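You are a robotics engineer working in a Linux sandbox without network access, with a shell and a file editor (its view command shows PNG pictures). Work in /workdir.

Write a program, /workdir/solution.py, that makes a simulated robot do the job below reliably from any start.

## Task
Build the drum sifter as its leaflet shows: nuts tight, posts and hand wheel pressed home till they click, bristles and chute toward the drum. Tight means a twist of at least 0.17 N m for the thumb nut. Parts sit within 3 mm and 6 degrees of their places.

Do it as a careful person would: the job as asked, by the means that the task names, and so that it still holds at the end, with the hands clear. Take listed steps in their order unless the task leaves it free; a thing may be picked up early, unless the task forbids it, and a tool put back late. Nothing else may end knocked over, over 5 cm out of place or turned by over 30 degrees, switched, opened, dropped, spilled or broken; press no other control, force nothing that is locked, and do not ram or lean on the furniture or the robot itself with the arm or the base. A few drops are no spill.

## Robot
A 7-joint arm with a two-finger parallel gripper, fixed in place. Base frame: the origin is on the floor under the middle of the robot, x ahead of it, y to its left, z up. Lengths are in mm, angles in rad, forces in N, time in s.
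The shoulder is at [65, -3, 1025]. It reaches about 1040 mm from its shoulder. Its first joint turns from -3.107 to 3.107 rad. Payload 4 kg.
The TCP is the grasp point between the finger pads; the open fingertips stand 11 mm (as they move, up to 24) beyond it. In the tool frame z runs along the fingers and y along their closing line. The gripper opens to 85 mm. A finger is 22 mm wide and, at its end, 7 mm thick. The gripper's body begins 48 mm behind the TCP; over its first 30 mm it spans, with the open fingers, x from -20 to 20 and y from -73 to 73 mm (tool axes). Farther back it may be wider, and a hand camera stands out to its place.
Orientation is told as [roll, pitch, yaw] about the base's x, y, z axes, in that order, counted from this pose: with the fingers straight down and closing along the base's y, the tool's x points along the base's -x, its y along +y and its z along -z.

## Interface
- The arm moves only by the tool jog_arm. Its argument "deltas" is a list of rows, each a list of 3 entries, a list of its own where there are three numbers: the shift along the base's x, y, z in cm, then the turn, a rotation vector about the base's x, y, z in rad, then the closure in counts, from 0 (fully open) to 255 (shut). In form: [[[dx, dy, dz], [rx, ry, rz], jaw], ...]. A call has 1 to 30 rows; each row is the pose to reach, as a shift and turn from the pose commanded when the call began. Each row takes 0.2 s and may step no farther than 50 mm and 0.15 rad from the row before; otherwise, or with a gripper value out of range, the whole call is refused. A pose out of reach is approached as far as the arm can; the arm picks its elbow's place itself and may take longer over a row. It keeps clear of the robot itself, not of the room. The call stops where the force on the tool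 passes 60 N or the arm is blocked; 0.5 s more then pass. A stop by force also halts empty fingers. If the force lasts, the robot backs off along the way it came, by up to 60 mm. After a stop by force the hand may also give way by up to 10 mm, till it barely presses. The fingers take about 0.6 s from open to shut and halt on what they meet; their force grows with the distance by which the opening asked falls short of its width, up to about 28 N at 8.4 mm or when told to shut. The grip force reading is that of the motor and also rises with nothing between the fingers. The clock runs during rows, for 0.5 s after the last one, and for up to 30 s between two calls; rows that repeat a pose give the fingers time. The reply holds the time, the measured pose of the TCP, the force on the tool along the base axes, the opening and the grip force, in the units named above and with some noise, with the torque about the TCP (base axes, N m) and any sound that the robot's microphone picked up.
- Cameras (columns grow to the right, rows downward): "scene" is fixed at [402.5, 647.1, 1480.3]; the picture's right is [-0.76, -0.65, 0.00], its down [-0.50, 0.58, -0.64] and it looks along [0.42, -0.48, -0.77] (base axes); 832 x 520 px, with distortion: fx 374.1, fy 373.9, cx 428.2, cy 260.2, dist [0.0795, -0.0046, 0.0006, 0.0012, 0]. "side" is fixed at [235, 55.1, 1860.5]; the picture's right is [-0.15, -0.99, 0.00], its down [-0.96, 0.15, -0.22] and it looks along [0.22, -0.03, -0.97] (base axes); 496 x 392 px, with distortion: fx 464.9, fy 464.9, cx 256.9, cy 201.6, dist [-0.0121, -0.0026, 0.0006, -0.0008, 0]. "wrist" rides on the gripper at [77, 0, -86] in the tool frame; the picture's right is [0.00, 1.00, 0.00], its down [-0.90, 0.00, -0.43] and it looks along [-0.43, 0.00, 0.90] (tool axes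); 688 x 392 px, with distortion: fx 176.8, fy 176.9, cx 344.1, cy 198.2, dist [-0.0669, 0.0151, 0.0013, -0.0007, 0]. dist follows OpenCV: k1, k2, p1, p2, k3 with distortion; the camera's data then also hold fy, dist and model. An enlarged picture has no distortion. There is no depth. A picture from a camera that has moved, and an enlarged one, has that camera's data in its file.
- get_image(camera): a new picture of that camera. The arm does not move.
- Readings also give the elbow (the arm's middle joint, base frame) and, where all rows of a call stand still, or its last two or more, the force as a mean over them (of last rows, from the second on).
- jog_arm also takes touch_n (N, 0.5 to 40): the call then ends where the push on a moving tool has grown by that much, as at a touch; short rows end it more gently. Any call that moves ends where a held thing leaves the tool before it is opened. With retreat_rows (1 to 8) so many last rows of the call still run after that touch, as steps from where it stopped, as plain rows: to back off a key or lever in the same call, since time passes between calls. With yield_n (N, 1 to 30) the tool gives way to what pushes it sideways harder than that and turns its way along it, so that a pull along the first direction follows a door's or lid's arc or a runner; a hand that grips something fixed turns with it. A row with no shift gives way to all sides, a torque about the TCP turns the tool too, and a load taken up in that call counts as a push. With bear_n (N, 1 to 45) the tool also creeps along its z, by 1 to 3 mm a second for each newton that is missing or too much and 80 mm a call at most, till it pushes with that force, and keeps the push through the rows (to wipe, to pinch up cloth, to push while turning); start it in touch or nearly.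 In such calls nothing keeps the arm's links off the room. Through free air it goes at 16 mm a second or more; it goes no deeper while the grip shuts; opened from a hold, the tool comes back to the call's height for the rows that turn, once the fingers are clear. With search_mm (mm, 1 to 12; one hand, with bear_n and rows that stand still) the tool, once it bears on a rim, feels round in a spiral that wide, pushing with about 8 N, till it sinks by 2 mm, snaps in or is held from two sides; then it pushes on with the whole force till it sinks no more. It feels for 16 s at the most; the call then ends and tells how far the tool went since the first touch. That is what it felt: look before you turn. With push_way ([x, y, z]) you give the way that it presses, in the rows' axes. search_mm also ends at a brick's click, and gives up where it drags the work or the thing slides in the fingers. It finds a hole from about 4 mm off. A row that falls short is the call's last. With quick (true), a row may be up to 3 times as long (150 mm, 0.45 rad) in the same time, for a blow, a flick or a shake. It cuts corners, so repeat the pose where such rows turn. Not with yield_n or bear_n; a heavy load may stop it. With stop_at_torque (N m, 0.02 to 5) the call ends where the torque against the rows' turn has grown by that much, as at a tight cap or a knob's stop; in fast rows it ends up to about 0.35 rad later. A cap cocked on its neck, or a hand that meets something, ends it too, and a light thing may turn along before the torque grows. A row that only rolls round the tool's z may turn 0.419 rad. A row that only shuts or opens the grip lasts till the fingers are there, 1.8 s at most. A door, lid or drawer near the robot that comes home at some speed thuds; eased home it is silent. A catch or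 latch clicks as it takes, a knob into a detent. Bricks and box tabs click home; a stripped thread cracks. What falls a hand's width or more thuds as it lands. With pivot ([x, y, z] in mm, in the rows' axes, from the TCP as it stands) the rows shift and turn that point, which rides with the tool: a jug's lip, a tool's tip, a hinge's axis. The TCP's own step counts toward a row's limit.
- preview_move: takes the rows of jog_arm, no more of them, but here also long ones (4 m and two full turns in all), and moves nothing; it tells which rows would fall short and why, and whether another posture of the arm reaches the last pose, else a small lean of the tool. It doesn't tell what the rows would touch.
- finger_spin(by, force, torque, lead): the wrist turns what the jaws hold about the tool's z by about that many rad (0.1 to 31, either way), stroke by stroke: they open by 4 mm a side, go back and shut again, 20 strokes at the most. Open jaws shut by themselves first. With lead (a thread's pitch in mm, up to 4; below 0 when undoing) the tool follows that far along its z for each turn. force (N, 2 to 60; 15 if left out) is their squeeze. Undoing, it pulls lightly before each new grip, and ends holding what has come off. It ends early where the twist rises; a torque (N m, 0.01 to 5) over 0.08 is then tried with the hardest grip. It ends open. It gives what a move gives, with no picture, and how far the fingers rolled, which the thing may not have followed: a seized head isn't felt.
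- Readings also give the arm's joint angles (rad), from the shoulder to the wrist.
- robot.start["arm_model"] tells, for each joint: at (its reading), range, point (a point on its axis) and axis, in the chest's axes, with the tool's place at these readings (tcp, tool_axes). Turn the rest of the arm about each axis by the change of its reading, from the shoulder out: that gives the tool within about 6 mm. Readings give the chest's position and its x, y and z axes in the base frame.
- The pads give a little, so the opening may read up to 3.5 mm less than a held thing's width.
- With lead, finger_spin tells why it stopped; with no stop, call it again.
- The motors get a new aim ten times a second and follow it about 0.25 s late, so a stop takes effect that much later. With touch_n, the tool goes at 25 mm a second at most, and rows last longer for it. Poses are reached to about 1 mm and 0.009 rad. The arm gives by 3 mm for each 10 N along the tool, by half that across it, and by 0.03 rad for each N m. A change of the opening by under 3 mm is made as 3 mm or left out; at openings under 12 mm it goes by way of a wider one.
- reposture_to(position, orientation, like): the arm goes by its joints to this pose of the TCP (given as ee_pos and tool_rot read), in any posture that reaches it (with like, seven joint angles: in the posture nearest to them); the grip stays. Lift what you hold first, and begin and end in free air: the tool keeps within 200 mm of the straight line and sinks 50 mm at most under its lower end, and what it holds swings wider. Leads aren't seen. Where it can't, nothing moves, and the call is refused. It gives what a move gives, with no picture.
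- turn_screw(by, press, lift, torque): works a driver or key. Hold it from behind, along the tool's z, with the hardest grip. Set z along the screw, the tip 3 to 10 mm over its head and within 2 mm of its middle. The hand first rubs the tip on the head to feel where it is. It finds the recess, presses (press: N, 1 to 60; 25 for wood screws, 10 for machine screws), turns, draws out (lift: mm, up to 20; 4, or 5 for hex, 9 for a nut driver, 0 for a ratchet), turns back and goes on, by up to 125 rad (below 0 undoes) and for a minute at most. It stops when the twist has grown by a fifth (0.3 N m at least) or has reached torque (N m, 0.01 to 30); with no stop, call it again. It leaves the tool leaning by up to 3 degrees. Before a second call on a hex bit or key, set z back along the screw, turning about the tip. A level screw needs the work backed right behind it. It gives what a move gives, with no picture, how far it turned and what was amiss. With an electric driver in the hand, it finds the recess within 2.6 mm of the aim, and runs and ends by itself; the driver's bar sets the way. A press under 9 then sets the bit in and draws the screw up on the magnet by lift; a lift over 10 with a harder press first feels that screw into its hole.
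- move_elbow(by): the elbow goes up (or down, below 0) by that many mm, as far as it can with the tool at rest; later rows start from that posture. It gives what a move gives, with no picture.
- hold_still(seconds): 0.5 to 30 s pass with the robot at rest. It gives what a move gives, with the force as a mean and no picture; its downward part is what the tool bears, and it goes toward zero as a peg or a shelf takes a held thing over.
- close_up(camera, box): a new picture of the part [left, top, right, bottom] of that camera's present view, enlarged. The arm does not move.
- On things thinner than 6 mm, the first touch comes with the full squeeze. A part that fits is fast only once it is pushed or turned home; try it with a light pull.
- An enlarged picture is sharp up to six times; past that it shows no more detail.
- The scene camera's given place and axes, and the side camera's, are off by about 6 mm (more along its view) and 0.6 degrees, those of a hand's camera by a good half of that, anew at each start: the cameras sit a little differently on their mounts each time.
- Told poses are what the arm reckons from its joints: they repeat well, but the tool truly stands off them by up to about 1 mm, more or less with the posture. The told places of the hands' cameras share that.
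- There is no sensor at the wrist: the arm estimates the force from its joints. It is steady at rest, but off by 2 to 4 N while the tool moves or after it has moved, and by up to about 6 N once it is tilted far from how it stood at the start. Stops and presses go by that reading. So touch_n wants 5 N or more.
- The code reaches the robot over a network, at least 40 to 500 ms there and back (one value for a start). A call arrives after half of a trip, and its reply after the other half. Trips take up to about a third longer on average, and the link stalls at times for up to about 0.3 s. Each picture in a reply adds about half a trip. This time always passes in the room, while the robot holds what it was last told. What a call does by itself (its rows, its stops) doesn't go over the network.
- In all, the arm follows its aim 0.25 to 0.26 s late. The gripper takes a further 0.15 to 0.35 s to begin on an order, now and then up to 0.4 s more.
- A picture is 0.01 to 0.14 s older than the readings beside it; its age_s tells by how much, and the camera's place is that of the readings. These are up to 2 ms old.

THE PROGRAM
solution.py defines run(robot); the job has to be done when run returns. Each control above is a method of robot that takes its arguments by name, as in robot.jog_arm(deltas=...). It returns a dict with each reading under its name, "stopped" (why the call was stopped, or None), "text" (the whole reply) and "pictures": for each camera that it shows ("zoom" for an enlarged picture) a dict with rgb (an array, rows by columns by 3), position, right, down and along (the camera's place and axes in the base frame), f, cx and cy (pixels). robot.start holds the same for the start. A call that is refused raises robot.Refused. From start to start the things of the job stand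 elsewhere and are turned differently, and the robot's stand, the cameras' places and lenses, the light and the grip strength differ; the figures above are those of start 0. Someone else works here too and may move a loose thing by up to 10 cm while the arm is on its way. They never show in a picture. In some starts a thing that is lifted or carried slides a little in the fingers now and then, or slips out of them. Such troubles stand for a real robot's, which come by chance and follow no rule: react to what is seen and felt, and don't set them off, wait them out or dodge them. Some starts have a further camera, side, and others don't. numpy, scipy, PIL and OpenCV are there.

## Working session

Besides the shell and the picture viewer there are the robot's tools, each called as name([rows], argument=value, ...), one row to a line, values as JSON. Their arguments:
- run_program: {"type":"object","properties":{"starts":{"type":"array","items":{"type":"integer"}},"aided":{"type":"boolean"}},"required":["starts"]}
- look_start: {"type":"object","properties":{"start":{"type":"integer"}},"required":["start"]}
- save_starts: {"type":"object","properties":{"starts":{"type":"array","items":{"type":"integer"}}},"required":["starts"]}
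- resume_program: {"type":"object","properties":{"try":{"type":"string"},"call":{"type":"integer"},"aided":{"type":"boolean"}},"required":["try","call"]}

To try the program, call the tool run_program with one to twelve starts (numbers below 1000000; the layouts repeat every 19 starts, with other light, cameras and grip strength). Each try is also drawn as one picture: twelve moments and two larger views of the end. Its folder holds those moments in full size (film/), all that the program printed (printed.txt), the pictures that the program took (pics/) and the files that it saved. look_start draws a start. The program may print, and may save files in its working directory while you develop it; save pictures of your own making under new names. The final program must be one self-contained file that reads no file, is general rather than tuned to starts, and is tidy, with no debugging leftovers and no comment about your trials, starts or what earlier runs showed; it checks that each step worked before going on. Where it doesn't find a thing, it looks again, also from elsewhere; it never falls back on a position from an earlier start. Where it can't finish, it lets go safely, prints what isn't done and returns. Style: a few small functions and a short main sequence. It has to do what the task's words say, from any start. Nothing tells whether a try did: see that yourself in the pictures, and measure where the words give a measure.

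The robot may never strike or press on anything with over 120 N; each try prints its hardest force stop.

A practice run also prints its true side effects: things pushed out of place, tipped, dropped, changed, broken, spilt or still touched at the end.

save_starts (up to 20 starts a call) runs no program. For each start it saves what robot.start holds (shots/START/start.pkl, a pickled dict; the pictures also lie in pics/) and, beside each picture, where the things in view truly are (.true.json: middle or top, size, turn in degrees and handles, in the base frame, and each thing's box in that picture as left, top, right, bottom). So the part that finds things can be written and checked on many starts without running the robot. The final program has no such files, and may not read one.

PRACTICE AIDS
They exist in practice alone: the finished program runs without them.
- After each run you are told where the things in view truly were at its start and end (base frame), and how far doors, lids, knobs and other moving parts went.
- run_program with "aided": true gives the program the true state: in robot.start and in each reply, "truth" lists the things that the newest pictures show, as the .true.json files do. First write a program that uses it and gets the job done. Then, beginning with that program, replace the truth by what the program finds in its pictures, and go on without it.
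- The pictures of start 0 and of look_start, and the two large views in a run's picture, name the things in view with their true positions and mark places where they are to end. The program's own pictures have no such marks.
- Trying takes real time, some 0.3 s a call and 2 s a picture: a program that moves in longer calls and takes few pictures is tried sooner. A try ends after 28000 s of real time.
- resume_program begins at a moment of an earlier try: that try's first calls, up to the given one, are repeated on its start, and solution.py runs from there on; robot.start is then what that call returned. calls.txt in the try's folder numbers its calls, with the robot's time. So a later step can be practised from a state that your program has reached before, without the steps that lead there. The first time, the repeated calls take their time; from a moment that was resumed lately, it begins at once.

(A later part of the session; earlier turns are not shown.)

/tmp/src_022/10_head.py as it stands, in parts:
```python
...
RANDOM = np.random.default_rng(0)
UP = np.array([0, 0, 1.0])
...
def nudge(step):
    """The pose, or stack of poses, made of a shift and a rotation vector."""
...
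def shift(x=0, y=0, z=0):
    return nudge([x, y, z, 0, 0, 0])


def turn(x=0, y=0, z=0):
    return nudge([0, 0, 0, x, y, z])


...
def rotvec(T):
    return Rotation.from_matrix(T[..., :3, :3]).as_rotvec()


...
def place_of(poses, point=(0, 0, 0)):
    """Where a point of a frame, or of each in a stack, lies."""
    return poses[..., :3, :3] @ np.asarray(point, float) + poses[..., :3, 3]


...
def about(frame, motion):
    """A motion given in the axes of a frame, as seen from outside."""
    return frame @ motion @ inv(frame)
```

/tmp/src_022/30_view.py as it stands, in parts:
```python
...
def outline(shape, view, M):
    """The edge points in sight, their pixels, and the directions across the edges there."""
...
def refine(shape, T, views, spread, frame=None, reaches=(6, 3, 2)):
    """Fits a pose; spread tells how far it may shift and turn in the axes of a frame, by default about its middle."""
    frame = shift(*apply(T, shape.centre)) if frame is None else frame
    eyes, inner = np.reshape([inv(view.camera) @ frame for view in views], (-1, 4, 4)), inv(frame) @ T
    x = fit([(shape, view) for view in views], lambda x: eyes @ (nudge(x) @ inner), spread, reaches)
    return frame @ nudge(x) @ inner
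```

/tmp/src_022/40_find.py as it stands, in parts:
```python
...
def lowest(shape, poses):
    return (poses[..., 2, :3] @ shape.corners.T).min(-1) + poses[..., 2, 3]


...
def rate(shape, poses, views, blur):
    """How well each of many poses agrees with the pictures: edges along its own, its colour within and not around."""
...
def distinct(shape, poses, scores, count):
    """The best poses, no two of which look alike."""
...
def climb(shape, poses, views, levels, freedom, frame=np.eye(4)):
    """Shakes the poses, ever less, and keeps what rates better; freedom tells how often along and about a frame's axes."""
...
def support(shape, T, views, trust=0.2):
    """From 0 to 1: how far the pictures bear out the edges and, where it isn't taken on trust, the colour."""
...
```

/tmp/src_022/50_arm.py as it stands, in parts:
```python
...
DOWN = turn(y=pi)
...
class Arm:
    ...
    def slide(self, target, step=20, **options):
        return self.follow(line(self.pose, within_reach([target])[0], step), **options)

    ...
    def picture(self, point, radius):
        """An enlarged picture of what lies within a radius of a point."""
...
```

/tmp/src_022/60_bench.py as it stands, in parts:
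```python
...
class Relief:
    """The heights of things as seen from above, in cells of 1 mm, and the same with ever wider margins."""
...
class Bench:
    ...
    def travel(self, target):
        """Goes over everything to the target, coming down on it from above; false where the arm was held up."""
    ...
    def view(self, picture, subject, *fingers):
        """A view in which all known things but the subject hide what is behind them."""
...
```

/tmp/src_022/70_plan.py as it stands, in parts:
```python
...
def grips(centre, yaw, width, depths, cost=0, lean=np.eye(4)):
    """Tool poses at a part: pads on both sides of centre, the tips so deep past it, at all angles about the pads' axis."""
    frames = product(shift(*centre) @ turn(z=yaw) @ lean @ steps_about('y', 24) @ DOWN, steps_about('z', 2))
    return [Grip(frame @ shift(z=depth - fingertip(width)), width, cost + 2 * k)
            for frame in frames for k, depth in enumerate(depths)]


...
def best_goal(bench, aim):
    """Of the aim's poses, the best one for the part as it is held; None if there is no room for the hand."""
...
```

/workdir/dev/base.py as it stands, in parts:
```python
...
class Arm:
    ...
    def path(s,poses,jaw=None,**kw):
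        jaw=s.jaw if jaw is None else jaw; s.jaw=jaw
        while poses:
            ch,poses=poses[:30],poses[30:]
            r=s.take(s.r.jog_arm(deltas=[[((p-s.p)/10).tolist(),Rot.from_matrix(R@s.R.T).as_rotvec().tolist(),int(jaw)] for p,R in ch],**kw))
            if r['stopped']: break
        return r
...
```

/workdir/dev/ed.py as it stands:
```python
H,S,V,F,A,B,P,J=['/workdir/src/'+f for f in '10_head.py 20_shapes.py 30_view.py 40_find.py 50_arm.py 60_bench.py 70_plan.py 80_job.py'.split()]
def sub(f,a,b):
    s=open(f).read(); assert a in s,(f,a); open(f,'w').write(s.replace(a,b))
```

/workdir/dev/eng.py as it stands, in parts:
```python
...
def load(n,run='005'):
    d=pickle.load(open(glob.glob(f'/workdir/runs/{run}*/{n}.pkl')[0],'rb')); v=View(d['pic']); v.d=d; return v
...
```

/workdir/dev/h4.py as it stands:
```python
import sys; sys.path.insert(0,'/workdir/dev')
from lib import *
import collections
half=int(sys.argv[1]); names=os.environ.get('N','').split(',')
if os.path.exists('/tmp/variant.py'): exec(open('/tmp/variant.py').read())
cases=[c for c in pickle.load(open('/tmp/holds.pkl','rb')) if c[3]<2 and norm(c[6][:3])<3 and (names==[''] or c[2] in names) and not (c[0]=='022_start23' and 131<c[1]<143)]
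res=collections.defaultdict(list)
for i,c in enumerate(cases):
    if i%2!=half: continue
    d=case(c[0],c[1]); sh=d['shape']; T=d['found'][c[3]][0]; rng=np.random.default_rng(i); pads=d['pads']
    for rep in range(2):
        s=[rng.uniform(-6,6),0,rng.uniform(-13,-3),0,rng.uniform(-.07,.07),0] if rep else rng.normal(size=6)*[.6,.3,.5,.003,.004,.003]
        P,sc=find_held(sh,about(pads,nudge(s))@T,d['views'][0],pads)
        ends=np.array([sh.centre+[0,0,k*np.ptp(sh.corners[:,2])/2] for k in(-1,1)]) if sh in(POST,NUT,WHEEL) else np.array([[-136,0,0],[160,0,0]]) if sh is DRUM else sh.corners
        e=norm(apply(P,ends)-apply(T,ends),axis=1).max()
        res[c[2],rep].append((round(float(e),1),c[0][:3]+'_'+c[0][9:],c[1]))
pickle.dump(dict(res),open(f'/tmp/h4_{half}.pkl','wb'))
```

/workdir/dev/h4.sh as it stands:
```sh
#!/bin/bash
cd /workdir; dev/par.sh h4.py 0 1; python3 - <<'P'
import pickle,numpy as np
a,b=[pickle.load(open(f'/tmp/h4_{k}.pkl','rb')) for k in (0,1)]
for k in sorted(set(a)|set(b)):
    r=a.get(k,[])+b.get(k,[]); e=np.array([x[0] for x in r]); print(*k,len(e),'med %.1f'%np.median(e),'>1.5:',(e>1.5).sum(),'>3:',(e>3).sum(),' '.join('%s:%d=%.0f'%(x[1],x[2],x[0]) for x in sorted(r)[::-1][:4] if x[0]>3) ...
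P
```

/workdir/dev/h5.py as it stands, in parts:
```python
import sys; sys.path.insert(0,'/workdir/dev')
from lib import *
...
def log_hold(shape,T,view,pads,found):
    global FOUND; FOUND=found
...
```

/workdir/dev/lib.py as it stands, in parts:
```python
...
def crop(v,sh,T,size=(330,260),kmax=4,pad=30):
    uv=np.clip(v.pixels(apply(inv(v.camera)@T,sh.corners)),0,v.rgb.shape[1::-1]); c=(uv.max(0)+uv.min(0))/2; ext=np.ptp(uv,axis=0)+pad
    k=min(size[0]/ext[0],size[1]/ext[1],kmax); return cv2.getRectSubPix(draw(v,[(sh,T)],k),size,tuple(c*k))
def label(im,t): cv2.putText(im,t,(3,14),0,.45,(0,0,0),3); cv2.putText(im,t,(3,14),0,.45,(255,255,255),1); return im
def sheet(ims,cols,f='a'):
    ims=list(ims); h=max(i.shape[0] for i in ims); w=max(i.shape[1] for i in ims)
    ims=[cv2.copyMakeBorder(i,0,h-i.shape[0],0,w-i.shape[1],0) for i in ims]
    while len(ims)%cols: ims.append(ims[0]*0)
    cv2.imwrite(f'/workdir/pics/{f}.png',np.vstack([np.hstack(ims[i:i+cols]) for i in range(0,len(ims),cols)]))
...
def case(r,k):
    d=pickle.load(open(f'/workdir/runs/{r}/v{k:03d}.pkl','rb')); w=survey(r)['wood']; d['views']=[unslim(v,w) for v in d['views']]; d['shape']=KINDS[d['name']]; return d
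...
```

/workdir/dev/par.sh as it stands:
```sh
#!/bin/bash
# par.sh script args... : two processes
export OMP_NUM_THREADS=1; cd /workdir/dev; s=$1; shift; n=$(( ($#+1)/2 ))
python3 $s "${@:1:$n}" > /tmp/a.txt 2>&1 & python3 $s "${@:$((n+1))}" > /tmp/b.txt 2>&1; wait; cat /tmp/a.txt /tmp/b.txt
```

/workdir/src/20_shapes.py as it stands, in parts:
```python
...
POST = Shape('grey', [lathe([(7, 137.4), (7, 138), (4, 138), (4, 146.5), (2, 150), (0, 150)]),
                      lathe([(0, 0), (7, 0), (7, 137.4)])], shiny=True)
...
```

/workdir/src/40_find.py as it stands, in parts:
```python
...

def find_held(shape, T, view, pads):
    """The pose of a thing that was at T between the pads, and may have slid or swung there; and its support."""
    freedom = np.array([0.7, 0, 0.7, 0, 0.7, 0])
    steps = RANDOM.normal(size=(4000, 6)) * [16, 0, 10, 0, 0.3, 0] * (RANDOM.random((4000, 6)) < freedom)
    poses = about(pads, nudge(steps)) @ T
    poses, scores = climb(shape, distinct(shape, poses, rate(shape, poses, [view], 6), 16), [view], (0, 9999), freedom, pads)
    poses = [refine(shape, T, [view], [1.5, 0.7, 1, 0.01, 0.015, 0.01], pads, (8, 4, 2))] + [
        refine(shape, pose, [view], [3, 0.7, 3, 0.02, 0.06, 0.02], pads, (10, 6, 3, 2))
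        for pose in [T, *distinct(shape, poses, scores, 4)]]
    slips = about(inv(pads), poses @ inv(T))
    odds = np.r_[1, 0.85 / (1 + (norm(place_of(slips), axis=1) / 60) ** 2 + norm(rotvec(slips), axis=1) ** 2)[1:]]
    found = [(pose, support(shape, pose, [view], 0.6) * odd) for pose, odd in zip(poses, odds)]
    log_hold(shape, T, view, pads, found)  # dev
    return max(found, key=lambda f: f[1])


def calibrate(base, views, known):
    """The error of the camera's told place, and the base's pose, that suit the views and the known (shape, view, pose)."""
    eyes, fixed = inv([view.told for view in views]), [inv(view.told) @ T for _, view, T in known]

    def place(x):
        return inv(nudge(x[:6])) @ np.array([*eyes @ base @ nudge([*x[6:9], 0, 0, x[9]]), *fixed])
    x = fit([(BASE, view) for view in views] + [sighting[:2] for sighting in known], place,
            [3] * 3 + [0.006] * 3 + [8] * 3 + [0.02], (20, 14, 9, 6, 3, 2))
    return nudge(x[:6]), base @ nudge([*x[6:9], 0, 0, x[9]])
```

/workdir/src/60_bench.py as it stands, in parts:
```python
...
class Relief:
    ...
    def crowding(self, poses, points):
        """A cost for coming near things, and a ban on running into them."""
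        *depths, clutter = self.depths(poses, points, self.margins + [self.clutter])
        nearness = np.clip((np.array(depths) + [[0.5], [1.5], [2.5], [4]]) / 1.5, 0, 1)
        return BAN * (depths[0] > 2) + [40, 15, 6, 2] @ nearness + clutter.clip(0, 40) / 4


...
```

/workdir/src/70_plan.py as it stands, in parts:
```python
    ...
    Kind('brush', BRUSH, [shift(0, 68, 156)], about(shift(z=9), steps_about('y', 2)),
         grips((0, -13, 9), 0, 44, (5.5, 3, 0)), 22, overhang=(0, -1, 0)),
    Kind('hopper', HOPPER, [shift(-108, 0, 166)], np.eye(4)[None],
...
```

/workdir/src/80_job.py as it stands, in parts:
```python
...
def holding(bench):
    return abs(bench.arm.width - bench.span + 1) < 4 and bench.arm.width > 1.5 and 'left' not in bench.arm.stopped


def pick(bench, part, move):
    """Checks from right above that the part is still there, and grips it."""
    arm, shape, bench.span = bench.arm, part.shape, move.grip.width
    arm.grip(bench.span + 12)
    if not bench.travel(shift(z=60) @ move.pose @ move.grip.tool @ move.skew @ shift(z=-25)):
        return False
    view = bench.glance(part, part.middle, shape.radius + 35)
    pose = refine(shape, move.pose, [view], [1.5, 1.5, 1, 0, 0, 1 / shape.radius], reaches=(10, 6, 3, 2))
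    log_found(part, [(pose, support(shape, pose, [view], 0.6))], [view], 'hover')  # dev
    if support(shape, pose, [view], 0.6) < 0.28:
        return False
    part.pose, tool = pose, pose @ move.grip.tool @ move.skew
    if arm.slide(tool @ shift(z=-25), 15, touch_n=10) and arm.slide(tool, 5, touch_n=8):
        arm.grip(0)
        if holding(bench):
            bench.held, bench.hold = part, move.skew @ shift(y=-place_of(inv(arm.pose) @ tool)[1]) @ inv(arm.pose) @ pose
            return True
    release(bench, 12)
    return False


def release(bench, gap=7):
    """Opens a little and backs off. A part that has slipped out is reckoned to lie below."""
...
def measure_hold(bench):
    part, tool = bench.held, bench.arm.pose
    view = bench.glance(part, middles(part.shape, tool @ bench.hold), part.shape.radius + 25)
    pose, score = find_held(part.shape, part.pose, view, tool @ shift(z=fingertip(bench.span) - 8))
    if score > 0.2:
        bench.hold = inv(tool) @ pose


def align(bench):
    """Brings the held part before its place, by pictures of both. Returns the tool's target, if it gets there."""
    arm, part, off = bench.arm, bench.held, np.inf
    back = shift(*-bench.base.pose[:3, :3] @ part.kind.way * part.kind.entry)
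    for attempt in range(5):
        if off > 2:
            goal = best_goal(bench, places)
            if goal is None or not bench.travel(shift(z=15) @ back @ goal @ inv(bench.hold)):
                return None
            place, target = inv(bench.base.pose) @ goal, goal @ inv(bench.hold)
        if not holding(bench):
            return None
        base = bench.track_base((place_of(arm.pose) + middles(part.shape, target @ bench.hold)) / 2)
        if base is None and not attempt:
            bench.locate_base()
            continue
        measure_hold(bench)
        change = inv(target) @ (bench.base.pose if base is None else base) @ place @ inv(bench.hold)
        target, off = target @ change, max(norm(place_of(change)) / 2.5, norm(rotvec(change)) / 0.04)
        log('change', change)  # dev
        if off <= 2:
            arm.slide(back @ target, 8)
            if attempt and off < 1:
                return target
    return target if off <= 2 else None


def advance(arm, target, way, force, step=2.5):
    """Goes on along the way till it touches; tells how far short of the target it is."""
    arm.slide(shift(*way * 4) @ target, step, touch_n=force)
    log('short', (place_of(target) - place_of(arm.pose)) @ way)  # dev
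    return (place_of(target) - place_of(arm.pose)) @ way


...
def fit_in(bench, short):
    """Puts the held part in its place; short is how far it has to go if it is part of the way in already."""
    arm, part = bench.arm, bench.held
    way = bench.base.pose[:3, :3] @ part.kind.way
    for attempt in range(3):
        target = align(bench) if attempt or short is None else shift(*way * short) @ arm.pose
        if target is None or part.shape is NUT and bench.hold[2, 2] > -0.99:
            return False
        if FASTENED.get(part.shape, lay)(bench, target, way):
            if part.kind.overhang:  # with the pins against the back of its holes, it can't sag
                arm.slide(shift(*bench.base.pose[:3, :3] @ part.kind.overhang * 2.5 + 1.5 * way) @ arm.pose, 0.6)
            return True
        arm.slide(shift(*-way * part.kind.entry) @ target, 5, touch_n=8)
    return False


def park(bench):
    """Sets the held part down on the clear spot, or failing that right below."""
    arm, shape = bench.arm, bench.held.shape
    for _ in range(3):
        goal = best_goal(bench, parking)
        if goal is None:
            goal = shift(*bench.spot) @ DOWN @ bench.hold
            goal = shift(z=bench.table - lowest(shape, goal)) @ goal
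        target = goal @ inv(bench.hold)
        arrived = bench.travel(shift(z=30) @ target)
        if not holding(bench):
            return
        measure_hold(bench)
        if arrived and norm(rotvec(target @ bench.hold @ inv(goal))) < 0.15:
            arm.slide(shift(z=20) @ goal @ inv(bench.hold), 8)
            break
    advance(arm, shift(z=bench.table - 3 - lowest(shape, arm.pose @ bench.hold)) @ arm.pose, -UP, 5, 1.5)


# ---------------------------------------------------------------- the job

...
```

View /workdir/pics/a.png

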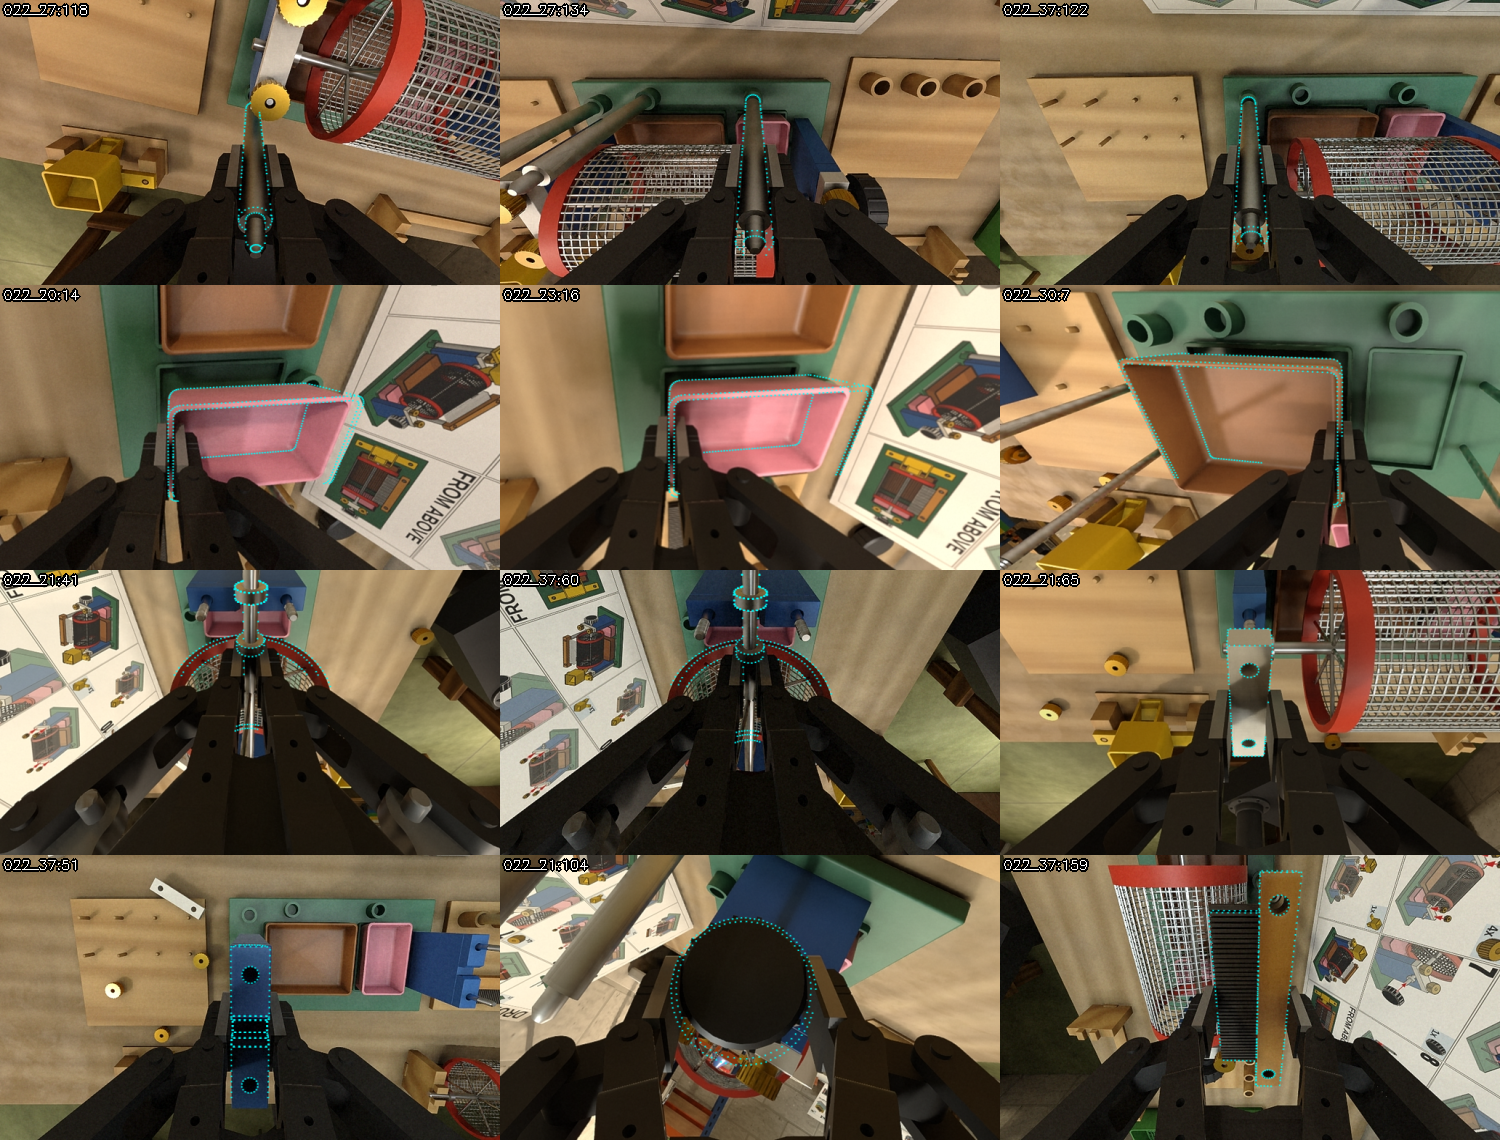

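```bash
cd /workdir && cp -r src /tmp/src_023pre && cat > /tmp/e1.py <<'E'
import sys; sys.path.insert(0,'/workdir/dev')
from ed import *
s=open(F).read(); a=s.index('def find_held'); b=s.index('def calibrate')
s=s[:a]+'''def sharpness(shape, T, view):
    """How much better the edges match than they would a little to either side, as they might in any busy picture."""
    points, uv, normal = outline(shape, view, inv(view.camera) @ T)
    if len(points) < 6:
        return 0
    offset, weight = view.steps(uv, normal, 10)
    match = [(weight * np.exp(-0.5 * ((offset - k) / SIG) ** 2)).max(1).sum() for k in (0, -8, -4, 4, 8)]
    return (match[0] - FAIR * np.mean(match[1:])) / (len(points) + REG)
import os
SIG, FAIR, REG, ODD, NS = [float(x) for x in os.environ.get('P', '1.2,0.7,20,0.85,24').split(',')]


def find_held(shape, T, view, pads):
    """The pose of a thing that was at T between the pads, and may have slid or swung there; and its support."""
    freedom = np.array([0.7, 0, 0.7, 0, 0.7, 0])
    steps = RANDOM.normal(size=(4000, 6)) * [16, 0, 10, 0, 0.3, 0] * (RANDOM.random((4000, 6)) < freedom)
    poses = about(pads, nudge(steps)) @ T
    poses, scores = climb(shape, distinct(shape, poses, rate(shape, poses, [view], 6), 16), [view], (0, 9999), freedom, pads)
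    slides = about(pads, nudge([(x, 0, z, 0, 0, 0) for x in (-5, 0, 5) for z in np.linspace(0, 18, int(NS) // 3)])) @ T
    poses = [refine(shape, T, [view], [1.5, 0.7, 1, 0.01, 0.015, 0.01], pads, (8, 4, 2))] + [
        refine(shape, pose, [view], [3, 0.7, 3, 0.02, 0.06, 0.02], pads, (10, 6, 3, 2))
        for pose in [*slides, *distinct(shape, poses, scores, 4)]]
    slips = about(inv(pads), poses @ inv(T))
    odds = np.r_[1, ODD / (1 + (norm(place_of(slips), axis=1) / 60) ** 2 + norm(rotvec(slips), axis=1) ** 2)[1:]]
    found = [(pose, sharpness(shape, pose, view) * odd) for pose, odd in zip(poses, odds)]
    log_hold(shape, T, view, pads, found)  # dev
    return max(found, key=lambda f: f[1])


'''+s[b:]
open(F,'w').write(s)
E
python3 /tmp/e1.py; time dev/h4.sh
```

```text
brush 0 4 med 0.5 >1.5: 0 >3: 0 
brush 1 4 med 1.4 >1.5: 1 >3: 0 
drum 0 8 med 0.2 >1.5: 0 >3: 0 
drum 1 8 med 0.5 >1.5: 1 >3: 0 
hopper 0 4 med 0.1 >1.5: 0 >3: 0 
hopper 1 4 med 0.1 >1.5: 0 >3: 0 
keeper 0 19 med 0.3 >1.5: 1 >3: 1 022_21:52=9
keeper 1 19 med 0.4 >1.5: 3 >3: 2 022_21:52=8 022_21:50=6
long pan 0 11 med 0.5 >1.5: 0 >3: 0 
long pan 1 11 med 3.5 >1.5: 8 >3: 6 022_23:7=4 022_20:5=4 022_27:5=4 022_30:7=4
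nut 0 35 med 0.2 >1.5: 1 >3: 0 
nut 1 35 med 0.3 >1.5: 2 >3: 0 
post 0 27 med 0.4 >1.5: 1 >3: 1 022_21:132=10
post 1 27 med 2.5 >1.5: 16 >3: 13 022_21:123=13 022_21:132=10 022_37:129=8 022_21:118=7
short pan 0 12 med 0.4 >1.5: 2 >3: 0 
short pan 1 12 med 2.2 >1.5: 7 >3: 5 022_21:16=16 022_23:16=15 022_30:14=9 022_20:16=5
stand 0 19 med 0.2 >1.5: 0 >3: 0 
stand 1 19 med 0.3 >1.5: 4 >3: 1 022_37:49=12
wheel 0 7 med 0.2 >1.5: 0 >3: 0 
wheel 1 7 med 0.3 >1.5: 1 >3: 0 
real	1m5.467s
user	2m8.746s
sys	0m0.944s
```

```bash
cd /workdir && cat > dev/h5.py <<'E'
import sys; sys.path.insert(0,'/workdir/dev')
from lib import *
H={(c[0],c[1]):c for c in pickle.load(open('/tmp/holds.pkl','rb'))}; ims=[]
def log_hold(shape,T,view,pads,found):
    global FOUND; FOUND=found
import lib; lib.log_hold=log_hold
for a in sys.argv[1:]:
    r,k=a.split(':'); r=r[:4]+'start'+r[4:]; c=H[r,int(k)]
    d=case(c[0],c[1]); sh=d['shape']; T=d['found'][c[3]][0]; pads=d['pads']; v=d['views'][0]
    P,sc=find_held(sh,about(pads,nudge([4,0,-10,0,.04,0]))@T,v,pads)
    def e(p): m=about(inv(pads),p@inv(T)); return '(%.0f %.0f %.2f)'%(m[0,3],m[2,3],rotvec(m)[1])
    print(a,c[2],'truth %.2f'%sharpness(sh,T,v),' '.join('%.2f%s'%(sharpness(sh,p,v),e(p)) for p,s in sorted(FOUND,key=lambda f:-f[1])[:4]))
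    im=crop(v,sh,P,(250,500) if sh is POST else (500,330),3); ims.append(label(im,a))
sheet(ims,1500//ims[0].shape[1])
E
python3 dev/h5.py 022_21:123 022_37:129 022_21:118 022_27:134 022_37:122 022_21:130 022_23:118 022_23:132 022_27:118 022_27:120 022_37:136 022_23:127
```

```text
022_21:123 post truth 0.52 0.52(0 -0 -0.00) 0.51(-0 0 0.00) 0.47(2 -0 0.05) 0.46(3 -0 0.05)
022_37:129 post truth 0.45 0.45(-0 0 -0.00) 0.45(-0 0 0.00) 0.44(1 -1 0.00) 0.44(1 -0 0.00)
022_21:118 post truth 0.42 0.42(-0 0 0.00) 0.41(-1 1 0.01) 0.40(4 -2 0.02) 0.40(2 -1 0.03)
022_27:134 post truth 0.49 0.45(1 1 0.03) 0.41(2 1 0.06) 0.41(2 0 0.06) 0.38(-1 -11 0.05)
022_37:122 post truth 0.51 0.49(1 0 0.04) 0.48(1 1 0.04) 0.47(2 -1 0.03) 0.46(2 -1 0.03)
022_21:130 post truth 0.39 0.48(4 -7 -0.01) 0.48(2 -5 -0.00) 0.47(2 -7 0.00) 0.47(2 -10 0.02)
022_23:118 post truth 0.46 0.45(1 0 0.04) 0.45(3 -0 0.07) 0.45(1 1 0.04) 0.45(3 0 0.07)
022_23:132 post truth 0.34 0.37(-1 -8 0.03) 0.36(0 -10 0.03) 0.36(-1 -10 0.05) 0.36(-1 -6 0.03)
022_27:118 post truth 0.51 0.52(-0 -0 -0.00) 0.51(-0 0 -0.00) 0.51(0 -0 -0.00) 0.50(1 -0 0.00)
022_27:120 post truth 0.49 0.49(-0 -0 -0.00) 0.49(-0 0 -0.00) 0.49(1 -0 0.01) 0.48(1 -1 0.00)
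022_37:136 post truth 0.49 0.47(1 -0 0.02) 0.47(1 1 0.02) 0.46(0 1 0.03) 0.46(0 1 0.03)
022_23:127 post truth 0.45 0.44(1 -1 -0.00) 0.44(1 -1 -0.00) 0.45(0 -0 -0.00) 0.44(-0 0 -0.00)
```

View /workdir/pics/a.png

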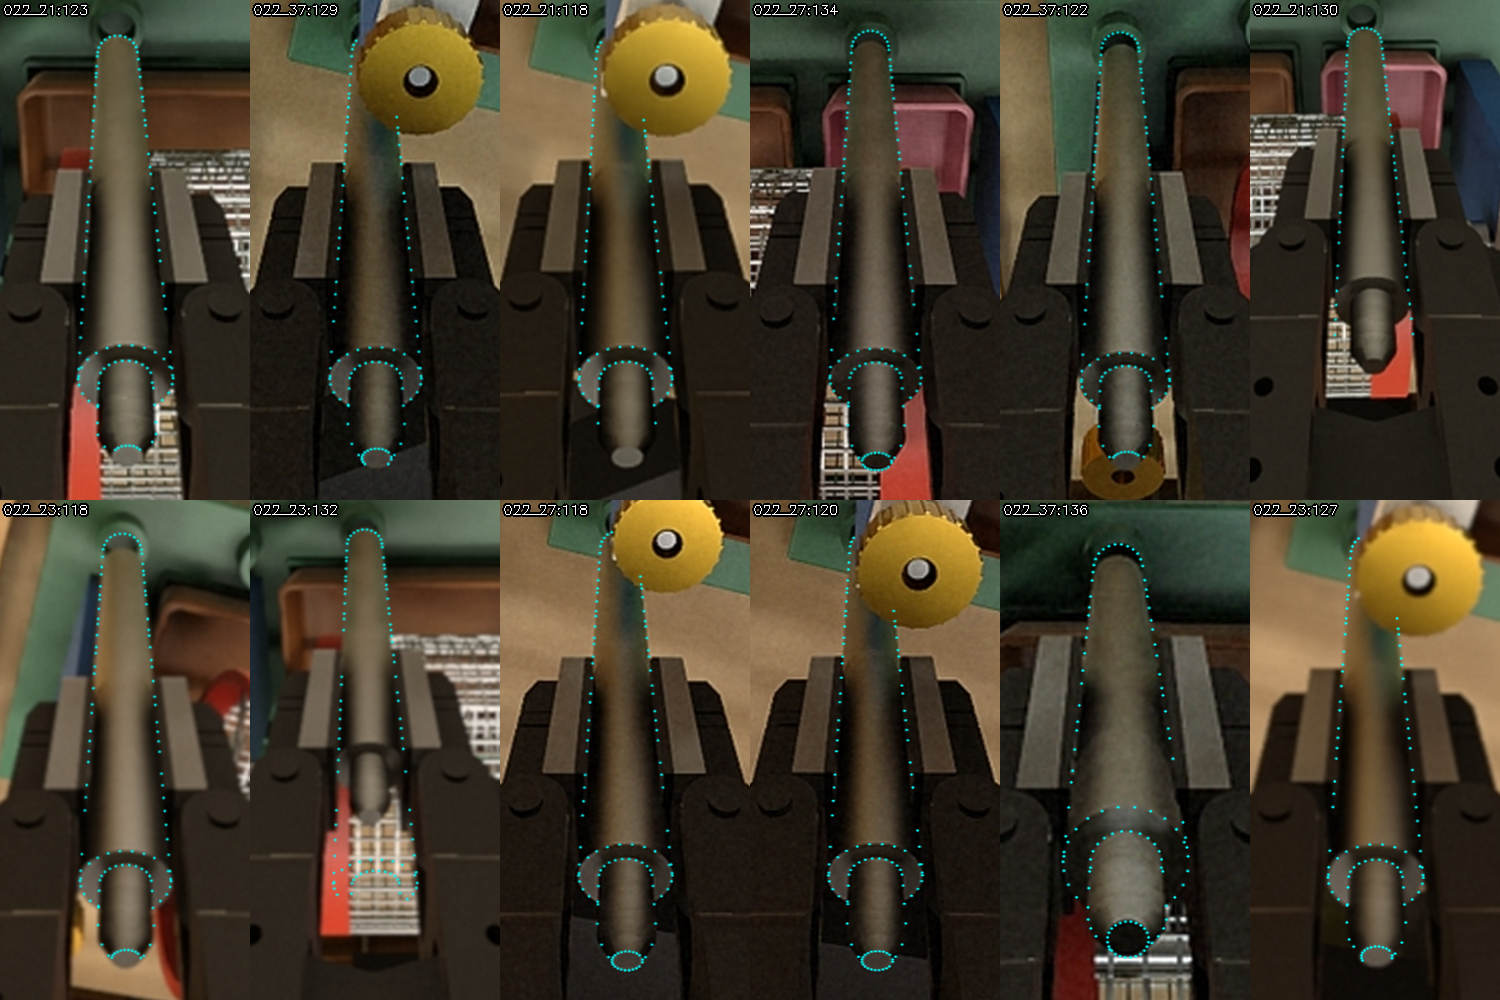

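```bash
cd /workdir && python3 dev/h5.py 022_21:52 022_21:50 022_37:49 022_21:16 022_23:16 022_23:7; grep -h "hold .* pic 5[02]$" runs/022_start21/log.txt; ./sm.sh 022_start21 | cut -c1-900
```

```text
022_21:52 keeper truth 0.32 0.36(2 -2 0.11) 0.35(3 -5 0.04) 0.35(2 -3 0.04) 0.35(1 -3 0.05)
022_21:50 keeper truth 0.31 0.37(2 -4 0.04) 0.37(2 -4 0.04) 0.37(2 -4 0.04) 0.37(1 -3 0.03)
022_37:49 stand truth 0.42 0.42(0 -0 -0.00) 0.42(0 -0 -0.00) 0.39(3 -1 0.07) 0.39(2 -1 0.03)
022_21:16 short pan truth 0.42 0.43(1 -2 -0.02) 0.42(0 -1 -0.03) 0.42(-0 1 0.00) 0.42(-0 -1 -0.03)
022_23:16 short pan truth 0.49 0.49(-0 0 0.00) 0.49(0 -0 -0.00) 0.48(0 -0 -0.00) 0.49(0 -0 0.00)
022_23:7 long pan truth 0.37 0.37(1 -4 -0.02) 0.37(0 -0 0.01) 0.37(0 -0 0.00) 0.37(-0 2 0.02)
  376 hold 0 0.47/0.42 <-1.2 -0.5 -0.5 | 0.005 -0.004 0.014> pic 50
  377 hold 0 0.48/0.43 <-0.5 -0.0 -0.5 | 0.001 0.001 0.003> pic 52
== 022_start21  1817 real 1779 cpu 183 MB 577 | Not done: the brush and all after it. robot s 1817 real 1779 
 | 89 long: @ s-2 [1.4 0.7 0.03] | 160 short: @ s1 [0.3 0.8 0.03] | 202 stand: @ s111 feel s0 [1.6 -0.9 0.00] | 257 stand: @ s-0 [0.8 -0.9 0.00] | 308 drum: @ s2 [1.6 0.5 0.00] | 347 keeper: @ p125 p122 s25 feel s0 [0.9 -0.2 0.00] | 407 keeper: @ p1010 p58 PARK s3 @ s-0 [0.8 -0.4 0.00] | 482 nut: @ s6 r16 r16 r7! | 700 nut: @ s6 r16 r16 r7! | 918 nut: @ trk s6 r16 r16 r6! | 1127 nut: @ s6 r16 r16 r10! | 1361 wheel: @ s19 snap feel s0 | 1405 post: @ s1 snap | 1449 post: @ s2 snap | 1491 post: @ s2 snap | 1530 post: @ H s22 feel s21 feel s6 [0.4 1.2 0.00] s1 snap | 1634 brush: @ @ @ @ picktouch@1705 @ picktouch@1723 @ picktouch@1741 @ picktouch@1759 @ picktouch@1777 @ picktouch@1795 @ picktouch@1813
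```

View /workdir/pics/a.png

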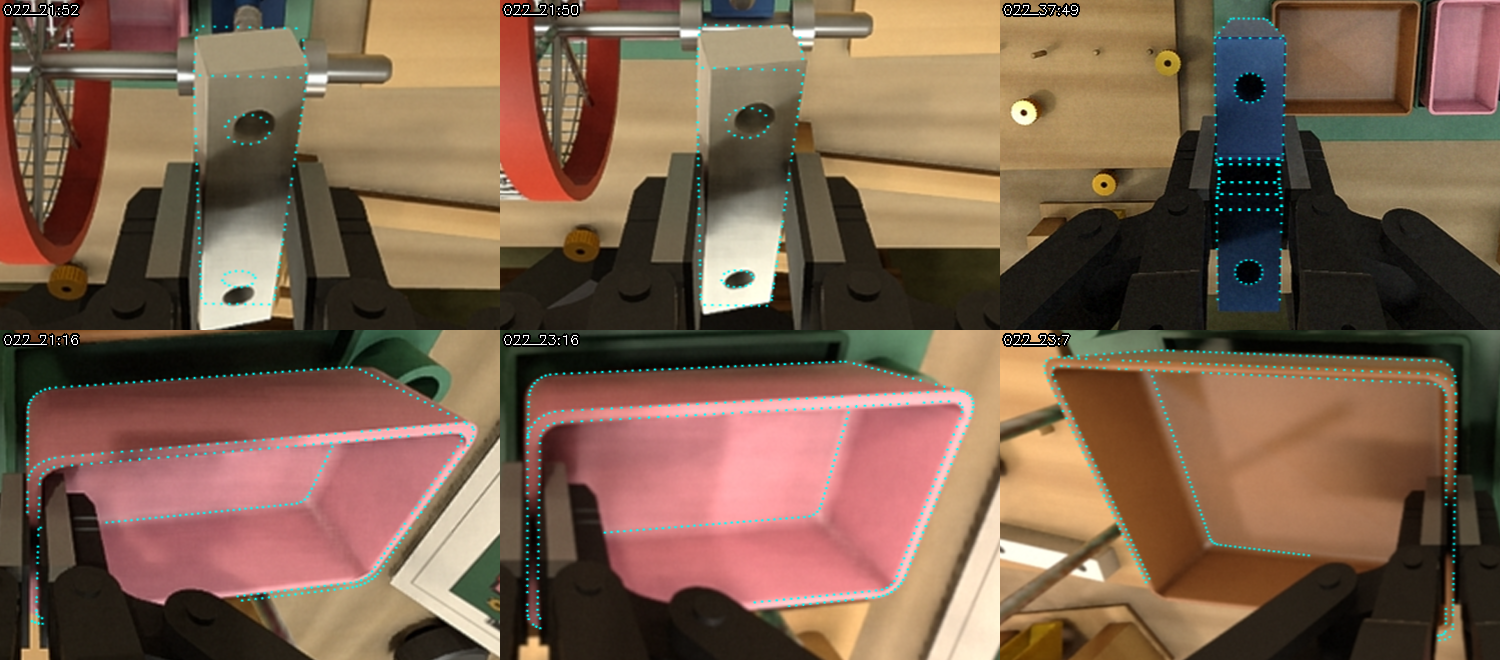

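```bash
cd /workdir && cat > /tmp/e2.py <<'E'
import sys; sys.path.insert(0,'/workdir/dev')
from ed import *
s=open(F).read(); a=s.index('def sharpness'); b=s.index('def calibrate')
s=s[:a]+'''def sharpness(shape, T, view):
    """How much better the edges match than they would a little to either side, as they might in any busy picture."""
    points, uv, normal = outline(shape, view, inv(view.camera) @ T)
    if not len(points):
        return 0
    offset, weight = view.steps(uv, normal, 10)
    match = [(weight * np.exp(-0.5 * ((offset - k) / 1.2) ** 2)).max(1).sum() for k in (0, -8, -4, 4, 8)]
    return (match[0] - 0.7 * np.mean(match[1:])) / (len(points) + 20)


def find_held(shape, T, view, pads):
    """The pose of a thing that was at T between the pads, and may have slid or swung there; and how well it matches."""
    freedom = np.array([0.7, 0, 0.7, 0, 0.7, 0])
    steps = RANDOM.normal(size=(4000, 6)) * [16, 0, 10, 0, 0.3, 0] * (RANDOM.random((4000, 6)) < freedom)
    poses = about(pads, nudge(steps)) @ T
    poses, scores = climb(shape, distinct(shape, poses, rate(shape, poses, [view], 6), 16), [view], (0, 9999), freedom, pads)
    slides = [shift(x, 0, z) for x in (-7, -3.5, 0, 3.5, 7) for z in range(0, 22, 3)] + [turn(x=-0.2), turn(x=0.2)]
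    poses = [refine(shape, T, [view], [1.5, 0.7, 1, 0.01, 0.015, 0.01], pads, (8, 4, 2))] + [
        refine(shape, pose, [view], [3, 0.7, 3, 0.02, 0.05, 0.02], pads, (9, 5, 2))
        for pose in [*about(pads, np.array(slides)) @ T, *distinct(shape, poses, scores, 4)]]
    slips = about(inv(pads), poses @ inv(T))
    odds = np.r_[1, 0.85 / (1 + (norm(place_of(slips), axis=1) / 60) ** 2 + norm(rotvec(slips), axis=1) ** 2)[1:]]
    found = [(pose, sharpness(shape, pose, view) * odd) for pose, odd in zip(poses, odds)]
    log_hold(shape, T, view, pads, found)  # dev
    return max(found, key=lambda f: f[1])


'''+s[b:]
open(F,'w').write(s)
sub(J,'    if score > 0.2:\n        bench.hold','    if score > 0.12:\n        bench.hold')
s=open(J).read(); a=s.index('def park'); b=s.index('# ---------------------------------------------------------------- the job')
s=s[:a]+'''def park(bench):
    """Sets the held part down on the clear spot, or failing that right below."""
    present(bench)
    if holding(bench):
        drop = lowest(bench.held.shape, bench.arm.pose @ bench.hold) - bench.table
        advance(bench.arm, shift(z=-3 - drop) @ bench.arm.pose, -UP, 5, 1.5)


'''+s[b:]
s=s.replace('def align(bench):','''def present(bench):
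    """Holds the part low over the clear spot, ready to be set down, and measures it against the bare table."""
    arm, shape = bench.arm, bench.held.shape
    for _ in range(3):
        goal = best_goal(bench, parking)
        if goal is None:
            goal = shift(*bench.spot) @ DOWN @ bench.hold
            goal = shift(z=bench.table - lowest(shape, goal)) @ goal
        target = goal @ inv(bench.hold)
        arrived = bench.travel(shift(z=35) @ target)
        if not holding(bench):
            return
        measure_hold(bench)
        if arrived and norm(rotvec(target @ bench.hold @ inv(goal))) < 0.15:
            arm.slide(shift(z=20) @ goal @ inv(bench.hold), 8)
            return


def align(bench):''')
open(J,'w').write(s)
sub(J,'''            goal = best_goal(bench, places)
            if goal is None''','''            goal = best_goal(bench, places) if holding(bench) else None
            if goal is None''')
sub(J,'''        if off <= 2:
            arm.slide(back @ target, 8)
            if attempt and off < 1:
                return target
''','''        if off > 2:
            present(bench)
        elif arm.slide(back @ target, 8) and attempt and off < 1:
            return target
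''')
sub(J,'''        arm.slide(shift(*-way * part.kind.entry) @ target, 5, touch_n=8)
''','''        arm.slide(shift(*-way * part.kind.entry) @ target, 5, touch_n=8)
        if holding(bench):
            present(bench)
''')
sub(J,'''            return True
    release(bench, 12)
''','''            return True
    for side in (-1, 1):  # something may be in a finger's way there
        x, y = (place_of(arm.pose, (0, side * (bench.span / 2 + 9), 20))[:2] - Relief.CORNER).astype(int)
        bench.clutter[y - 4:y + 5, x - 4:x + 5] += 40
    release(bench, 12)
''')
sub(B,'clutter.clip(0, 40) / 4','clutter.clip(0, 120) / 4')
sub(P,'''         grips((0, -13, 9), 0, 44, (5.5, 3, 0)), 22, overhang''','''         [grip for x in (0, -24, 24) for grip in grips((x, 0, 9), 0, 18, (-3.7,), abs(x) / 6)]
         + [grip for x in (-67.5, 67.5) for grip in grips((x, 0, 9), 0, 18, (5, 2), 12)], 22, overhang''')
E
python3 /tmp/e2.py; dev/h4.sh | grep -v " >3: 0"; cat dev/plall.sh; cat dev/pl.py
```

```text
keeper 0 19 med 0.3 >1.5: 2 >3: 2 022_21:50=4 022_21:52=4
keeper 1 19 med 0.4 >1.5: 3 >3: 2 022_21:50=5 022_21:52=4
long pan 1 11 med 3.5 >1.5: 9 >3: 7 022_20:7=5 022_23:7=4 022_23:5=4 022_20:5=4
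post 0 27 med 0.4 >1.5: 1 >3: 1 022_21:132=10
post 1 27 med 2.3 >1.5: 17 >3: 13 022_21:123=13 022_21:132=10 022_37:129=8 022_21:111=6
short pan 1 12 med 2.0 >1.5: 7 >3: 5 022_21:16=16 022_23:16=15 022_30:14=9 022_20:16=5
export OMP_NUM_THREADS=1; cd /workdir/dev; (python3 pl.py 0 1 2 3 4 5 6 7 8 9 > /tmp/a.txt 2>&1 &  python3 pl.py 10 11 12 13 14 15 16 17 18 >/tmp/b.txt 2>&1; wait); cat /tmp/a.txt /tmp/b.txt
from lib import *
def log_plan(part,cost,grip,pose,goal,skew):
    global LAST
    a,b=pose@grip.tool,goal@grip.tool
    LAST=(goal,np.degrees(np.arccos(-np.clip([a[2,2],b[2,2]],-1,1))).round().astype(int).tolist()+[grip.width,'s'*bool(skew),'up%.2f'%(goal@part.kind.twins)[:,2,2].max()])
import lib; lib.log_plan=log_plan
def bench_of(s):
    f=sorted(f for f in glob.glob('/workdir/runs/*/survey.pkl') if int(f.split('start')[1].split('/')[0])%19==s)[-1]; S=pickle.load(open(f,'rb'))
    b=Bench(None); b.base.pose,b.leaflet.pose,b.clutter=S['base'],S['leaflet'],S['clutter'].astype('f4')
    dz=740-S['base'][2,3]; b.base.pose=shift(z=dz)@b.base.pose; b.table=740
    b.parts=[Part(k,p) for k in KIT for p in k.places]
    for p,(_,T) in zip(b.parts,S['parts']):
        T=shift(z=dz)@T; t=min([t for t in truth_of(s) if NAMES[t['name']] is p.shape],key=lambda t:norm(middles(p.shape,T)-t['centre']))
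        tilt=np.degrees(np.arccos((T@p.kind.twins)[:,2,2].max().clip(-1,1)))
        if p.shape is not DRUM and abs(tilt-t['tilt'])>10: T=shift(*t['centre'])@turn(z=t['yaw']*D)@turn(x=t['tilt']*D)@shift(*-p.shape.centre)
        low=lowest(p.shape,T)
        if low<753: T=shift(z=(740 if low<745 else 749)-low)@T
        p.pose=T
    b.spot=b.parts[0].middle; return b
if __name__=='__main__':
  for s in map(int,sys.argv[1:]):
    b=bench_of(s); line='%d:'%s; t=time.time()
    for p in b.parts:
        txt=''
        for k in range(4):
            m=choose_move(b,p,k)
            if m.aim is places and m.cost<BAN:
                if m.cost>20 or k: txt+=' %.0f%s'%(m.cost,LAST[1] if max(LAST[1][:2])>20 or LAST[1][3] else '')
                break
            txt+=' P%.0f%s'%(m.cost,LAST[1] if max(LAST[1][:2])>20 or LAST[1][3] else '')
            if m.cost<BAN:
                T=LAST[0]
                if .9<T[2,2]<.99: T=about(shift(*middles(p.shape,T)),swing(T[:3,2],UP))@T; T=shift(z=740-lowest(p.shape,T))@T
                p.pose=T
        else: txt+=' FAIL'
        if txt: line+=' | '+p.kind.name+txt
        p.pose,p.mounted=b.base.pose@p.place,True
    print(line.replace(', ',',').replace("'",'').replace(',,up1.00',''),'t',round(time.time()-t),flush=True)
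```

```bash
cd /workdir && cat >> dev/h4.py <<'E'
E
python3 - <<'E'
s=open('/workdir/dev/h4.py').read()
s=s.replace("res=collections","def log_hold(shape,T,view,pads,found):\n    global FOUND; FOUND=found\nimport lib; lib.log_hold=log_hold\nres=collections")
s=s.replace("        res[c[2],rep]","        if os.environ.get('V') and e>3:\n            def ee(p): m=about(inv(pads),p@inv(T)); return '(%.0f %.0f %.2f)'%(m[0,3],m[2,3],rotvec(m)[1])\n            print(c[0],c[1],c[2],'e%.0f'%e,np.round(s,2)[[0,2,4]],'truth %.2f'%sharpness(sh,T,d['views'][0]),'c0 %.2f'%FOUND[0][1],' '.join('%.2f%s'%(sharpness(sh,p,d['views'][0]),ee(p)) for p,_ in sorted(FOUND,key=lambda f:-f[1])[:3]))\n        res[c[2],rep]")
open('/workdir/dev/h4.py','w').write(s)
E
V=1 N="post,short pan" dev/h4.sh; dev/plall.sh | grep -o "^[0-9]*:\|brush[^|]*" | tr '\n' ' '
```

```text
022_start20 14 short pan e8 [ 1.28 -5.71  0.01] truth 0.48 c0 0.42 0.42(3 -6 -0.02) 0.49(-1 1 0.00) 0.49(-0 1 0.00)
022_start21 116 post e4 [  2.16 -11.77  -0.06] truth 0.49 c0 0.37 0.47(-1 -1 -0.03) 0.46(-0 -1 -0.03) 0.47(-1 -0 -0.03)
022_start21 132 post e10 [-0.66 -0.39 -0.  ] truth 0.40 c0 0.40 0.50(3 7 -0.06) 0.49(2 8 -0.06) 0.40(0 -0 -0.00)
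022_start21 132 post e6 [ 2.27 -4.58 -0.01] truth 0.40 c0 0.44 0.44(2 -5 -0.01) 0.51(3 7 -0.06) 0.50(3 8 -0.06)
022_start23 127 post e6 [ 4.5  -4.46 -0.06] truth 0.45 c0 0.39 0.39(2 -4 -0.06) 0.45(-1 -1 -0.06) 0.45(-2 -1 -0.05)
022_start30 16 short pan e4 [ 4.51 -3.49  0.  ] truth 0.47 c0 0.40 0.40(2 -4 0.00) 0.47(-0 -0 0.00) 0.46(-0 1 -0.00)
022_start37 122 post e5 [ 5.6  -6.29  0.05] truth 0.51 c0 0.32 0.48(2 -0 0.03) 0.48(1 1 0.04) 0.48(1 0 0.04)
022_start20 16 short pan e5 [ 3.93 -8.91  0.01] truth 0.48 c0 0.37 0.49(2 -5 -0.01) 0.49(2 -4 -0.01) 0.48(2 -3 -0.01)
022_start23 14 short pan e4 [ -5.15 -11.7    0.06] truth 0.50 c0 0.21 0.51(1 -4 -0.01) 0.51(1 -3 -0.01) 0.51(1 -3 -0.01)
022_start23 118 post e14 [  1.37 -12.97   0.06] truth 0.46 c0 0.37 0.37(1 -13 0.04) 0.45(2 1 0.08) 0.45(4 -1 0.06)
022_start37 120 post e13 [ -5.39 -11.23   0.07] truth 0.49 c0 0.41 0.41(-4 -11 0.08) 0.50(-0 0 0.00) 0.43(-1 -13 0.06)
022_start37 127 post e4 [ 3.08 -7.57 -0.04] truth 0.48 c0 0.30 0.50(-1 -0 -0.03) 0.49(-0 -1 -0.04) 0.48(1 -2 -0.03)
022_start37 134 post e4 [-0.56 -3.92  0.04] truth 0.50 c0 0.37 0.48(1 0 0.03) 0.48(0 2 0.04) 0.47(1 1 0.03)
post 0 27 med 0.5 >1.5: 1 >3: 1 022_21:132=10
post 1 27 med 1.1 >1.5: 13 >3: 8 022_23:118=14 022_37:120=13 022_23:127=6 022_21:132=6
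short pan 0 12 med 0.5 >1.5: 1 >3: 0 
short pan 1 12 med 1.3 >1.5: 5 >3: 4 022_20:14=8 022_20:16=6 022_30:16=4 022_23:14=4bash: dev/plall.sh: Permission denied
```

```bash
cd /workdir && sed -i 's/odds = np.r_\[1, 0.85 /odds = np.r_[1, 0.91 /' src/40_find.py && dev/h4.sh | grep -v " >3: 0"; bash dev/plall.sh | grep -o "^[0-9]*:\|brush[^|]*" | tr '\n' ' '
```

```text
keeper 0 19 med 0.3 >1.5: 2 >3: 2 022_21:50=4 022_21:52=4
keeper 1 19 med 0.4 >1.5: 2 >3: 2 022_21:50=5 022_21:52=4
long pan 0 11 med 0.6 >1.5: 2 >3: 2 022_27:5=4 022_27:7=3
long pan 1 11 med 3.5 >1.5: 9 >3: 7 022_20:7=5 022_23:7=4 022_23:5=4 022_20:5=4
post 0 27 med 0.4 >1.5: 1 >3: 1 022_21:132=10
post 1 27 med 1.8 >1.5: 17 >3: 12 022_21:123=13 022_21:132=10 022_37:129=8 022_21:118=6
short pan 1 12 med 2.0 >1.5: 7 >3: 5 022_23:16=15 022_30:14=9 022_20:16=5 022_23:14=4
0: 1: brush 21 t 4 2: 3: 4: 5: 6: 7: 8: 9: 10: 11: 12: 13: 14: 15: 16: 17: 18: 
```

```bash
cd /workdir && V=1 dev/h4.sh | grep "e[0-9][0-9] \|e[6-9] "
```

```text
022_start21 118 post e6 [ -2.08 -11.9   -0.01] truth 0.42 c0 0.33 0.44(-2 0 -0.04) 0.43(-2 1 -0.04) 0.42(0 -0 -0.00)
022_start30 14 short pan e9 [ 2.82 -8.87  0.02] truth 0.47 c0 0.41 0.41(4 -8 -0.00) 0.46(-0 1 0.00) 0.46(-1 2 0.00)
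022_start21 123 post e13 [ -5.39 -11.23   0.07] truth 0.52 c0 0.46 0.46(-3 -11 0.07) 0.50(-1 1 0.01) 0.48(-2 -13 0.06)
022_start21 132 post e10 [ 0.24  0.29 -0.01] truth 0.40 c0 0.41 0.50(3 7 -0.06) 0.50(2 8 -0.06) 0.48(2 9 -0.05)
022_start21 132 post e10 [ 3.08 -7.57 -0.04] truth 0.40 c0 0.42 0.50(4 6 -0.07) 0.50(3 7 -0.06) 0.50(4 6 -0.07)
022_start23 16 short pan e15 [  5.77 -12.36  -0.04] truth 0.49 c0 0.44 0.44(5 -13 -0.04) 0.49(-0 -0 -0.00) 0.49(0 -0 -0.00)
022_start37 129 post e7 [ 0.82 -9.55 -0.06] truth 0.45 c0 0.29 0.45(-2 -1 -0.06) 0.45(-1 -2 -0.06) 0.45(-2 -0 -0.06)
```

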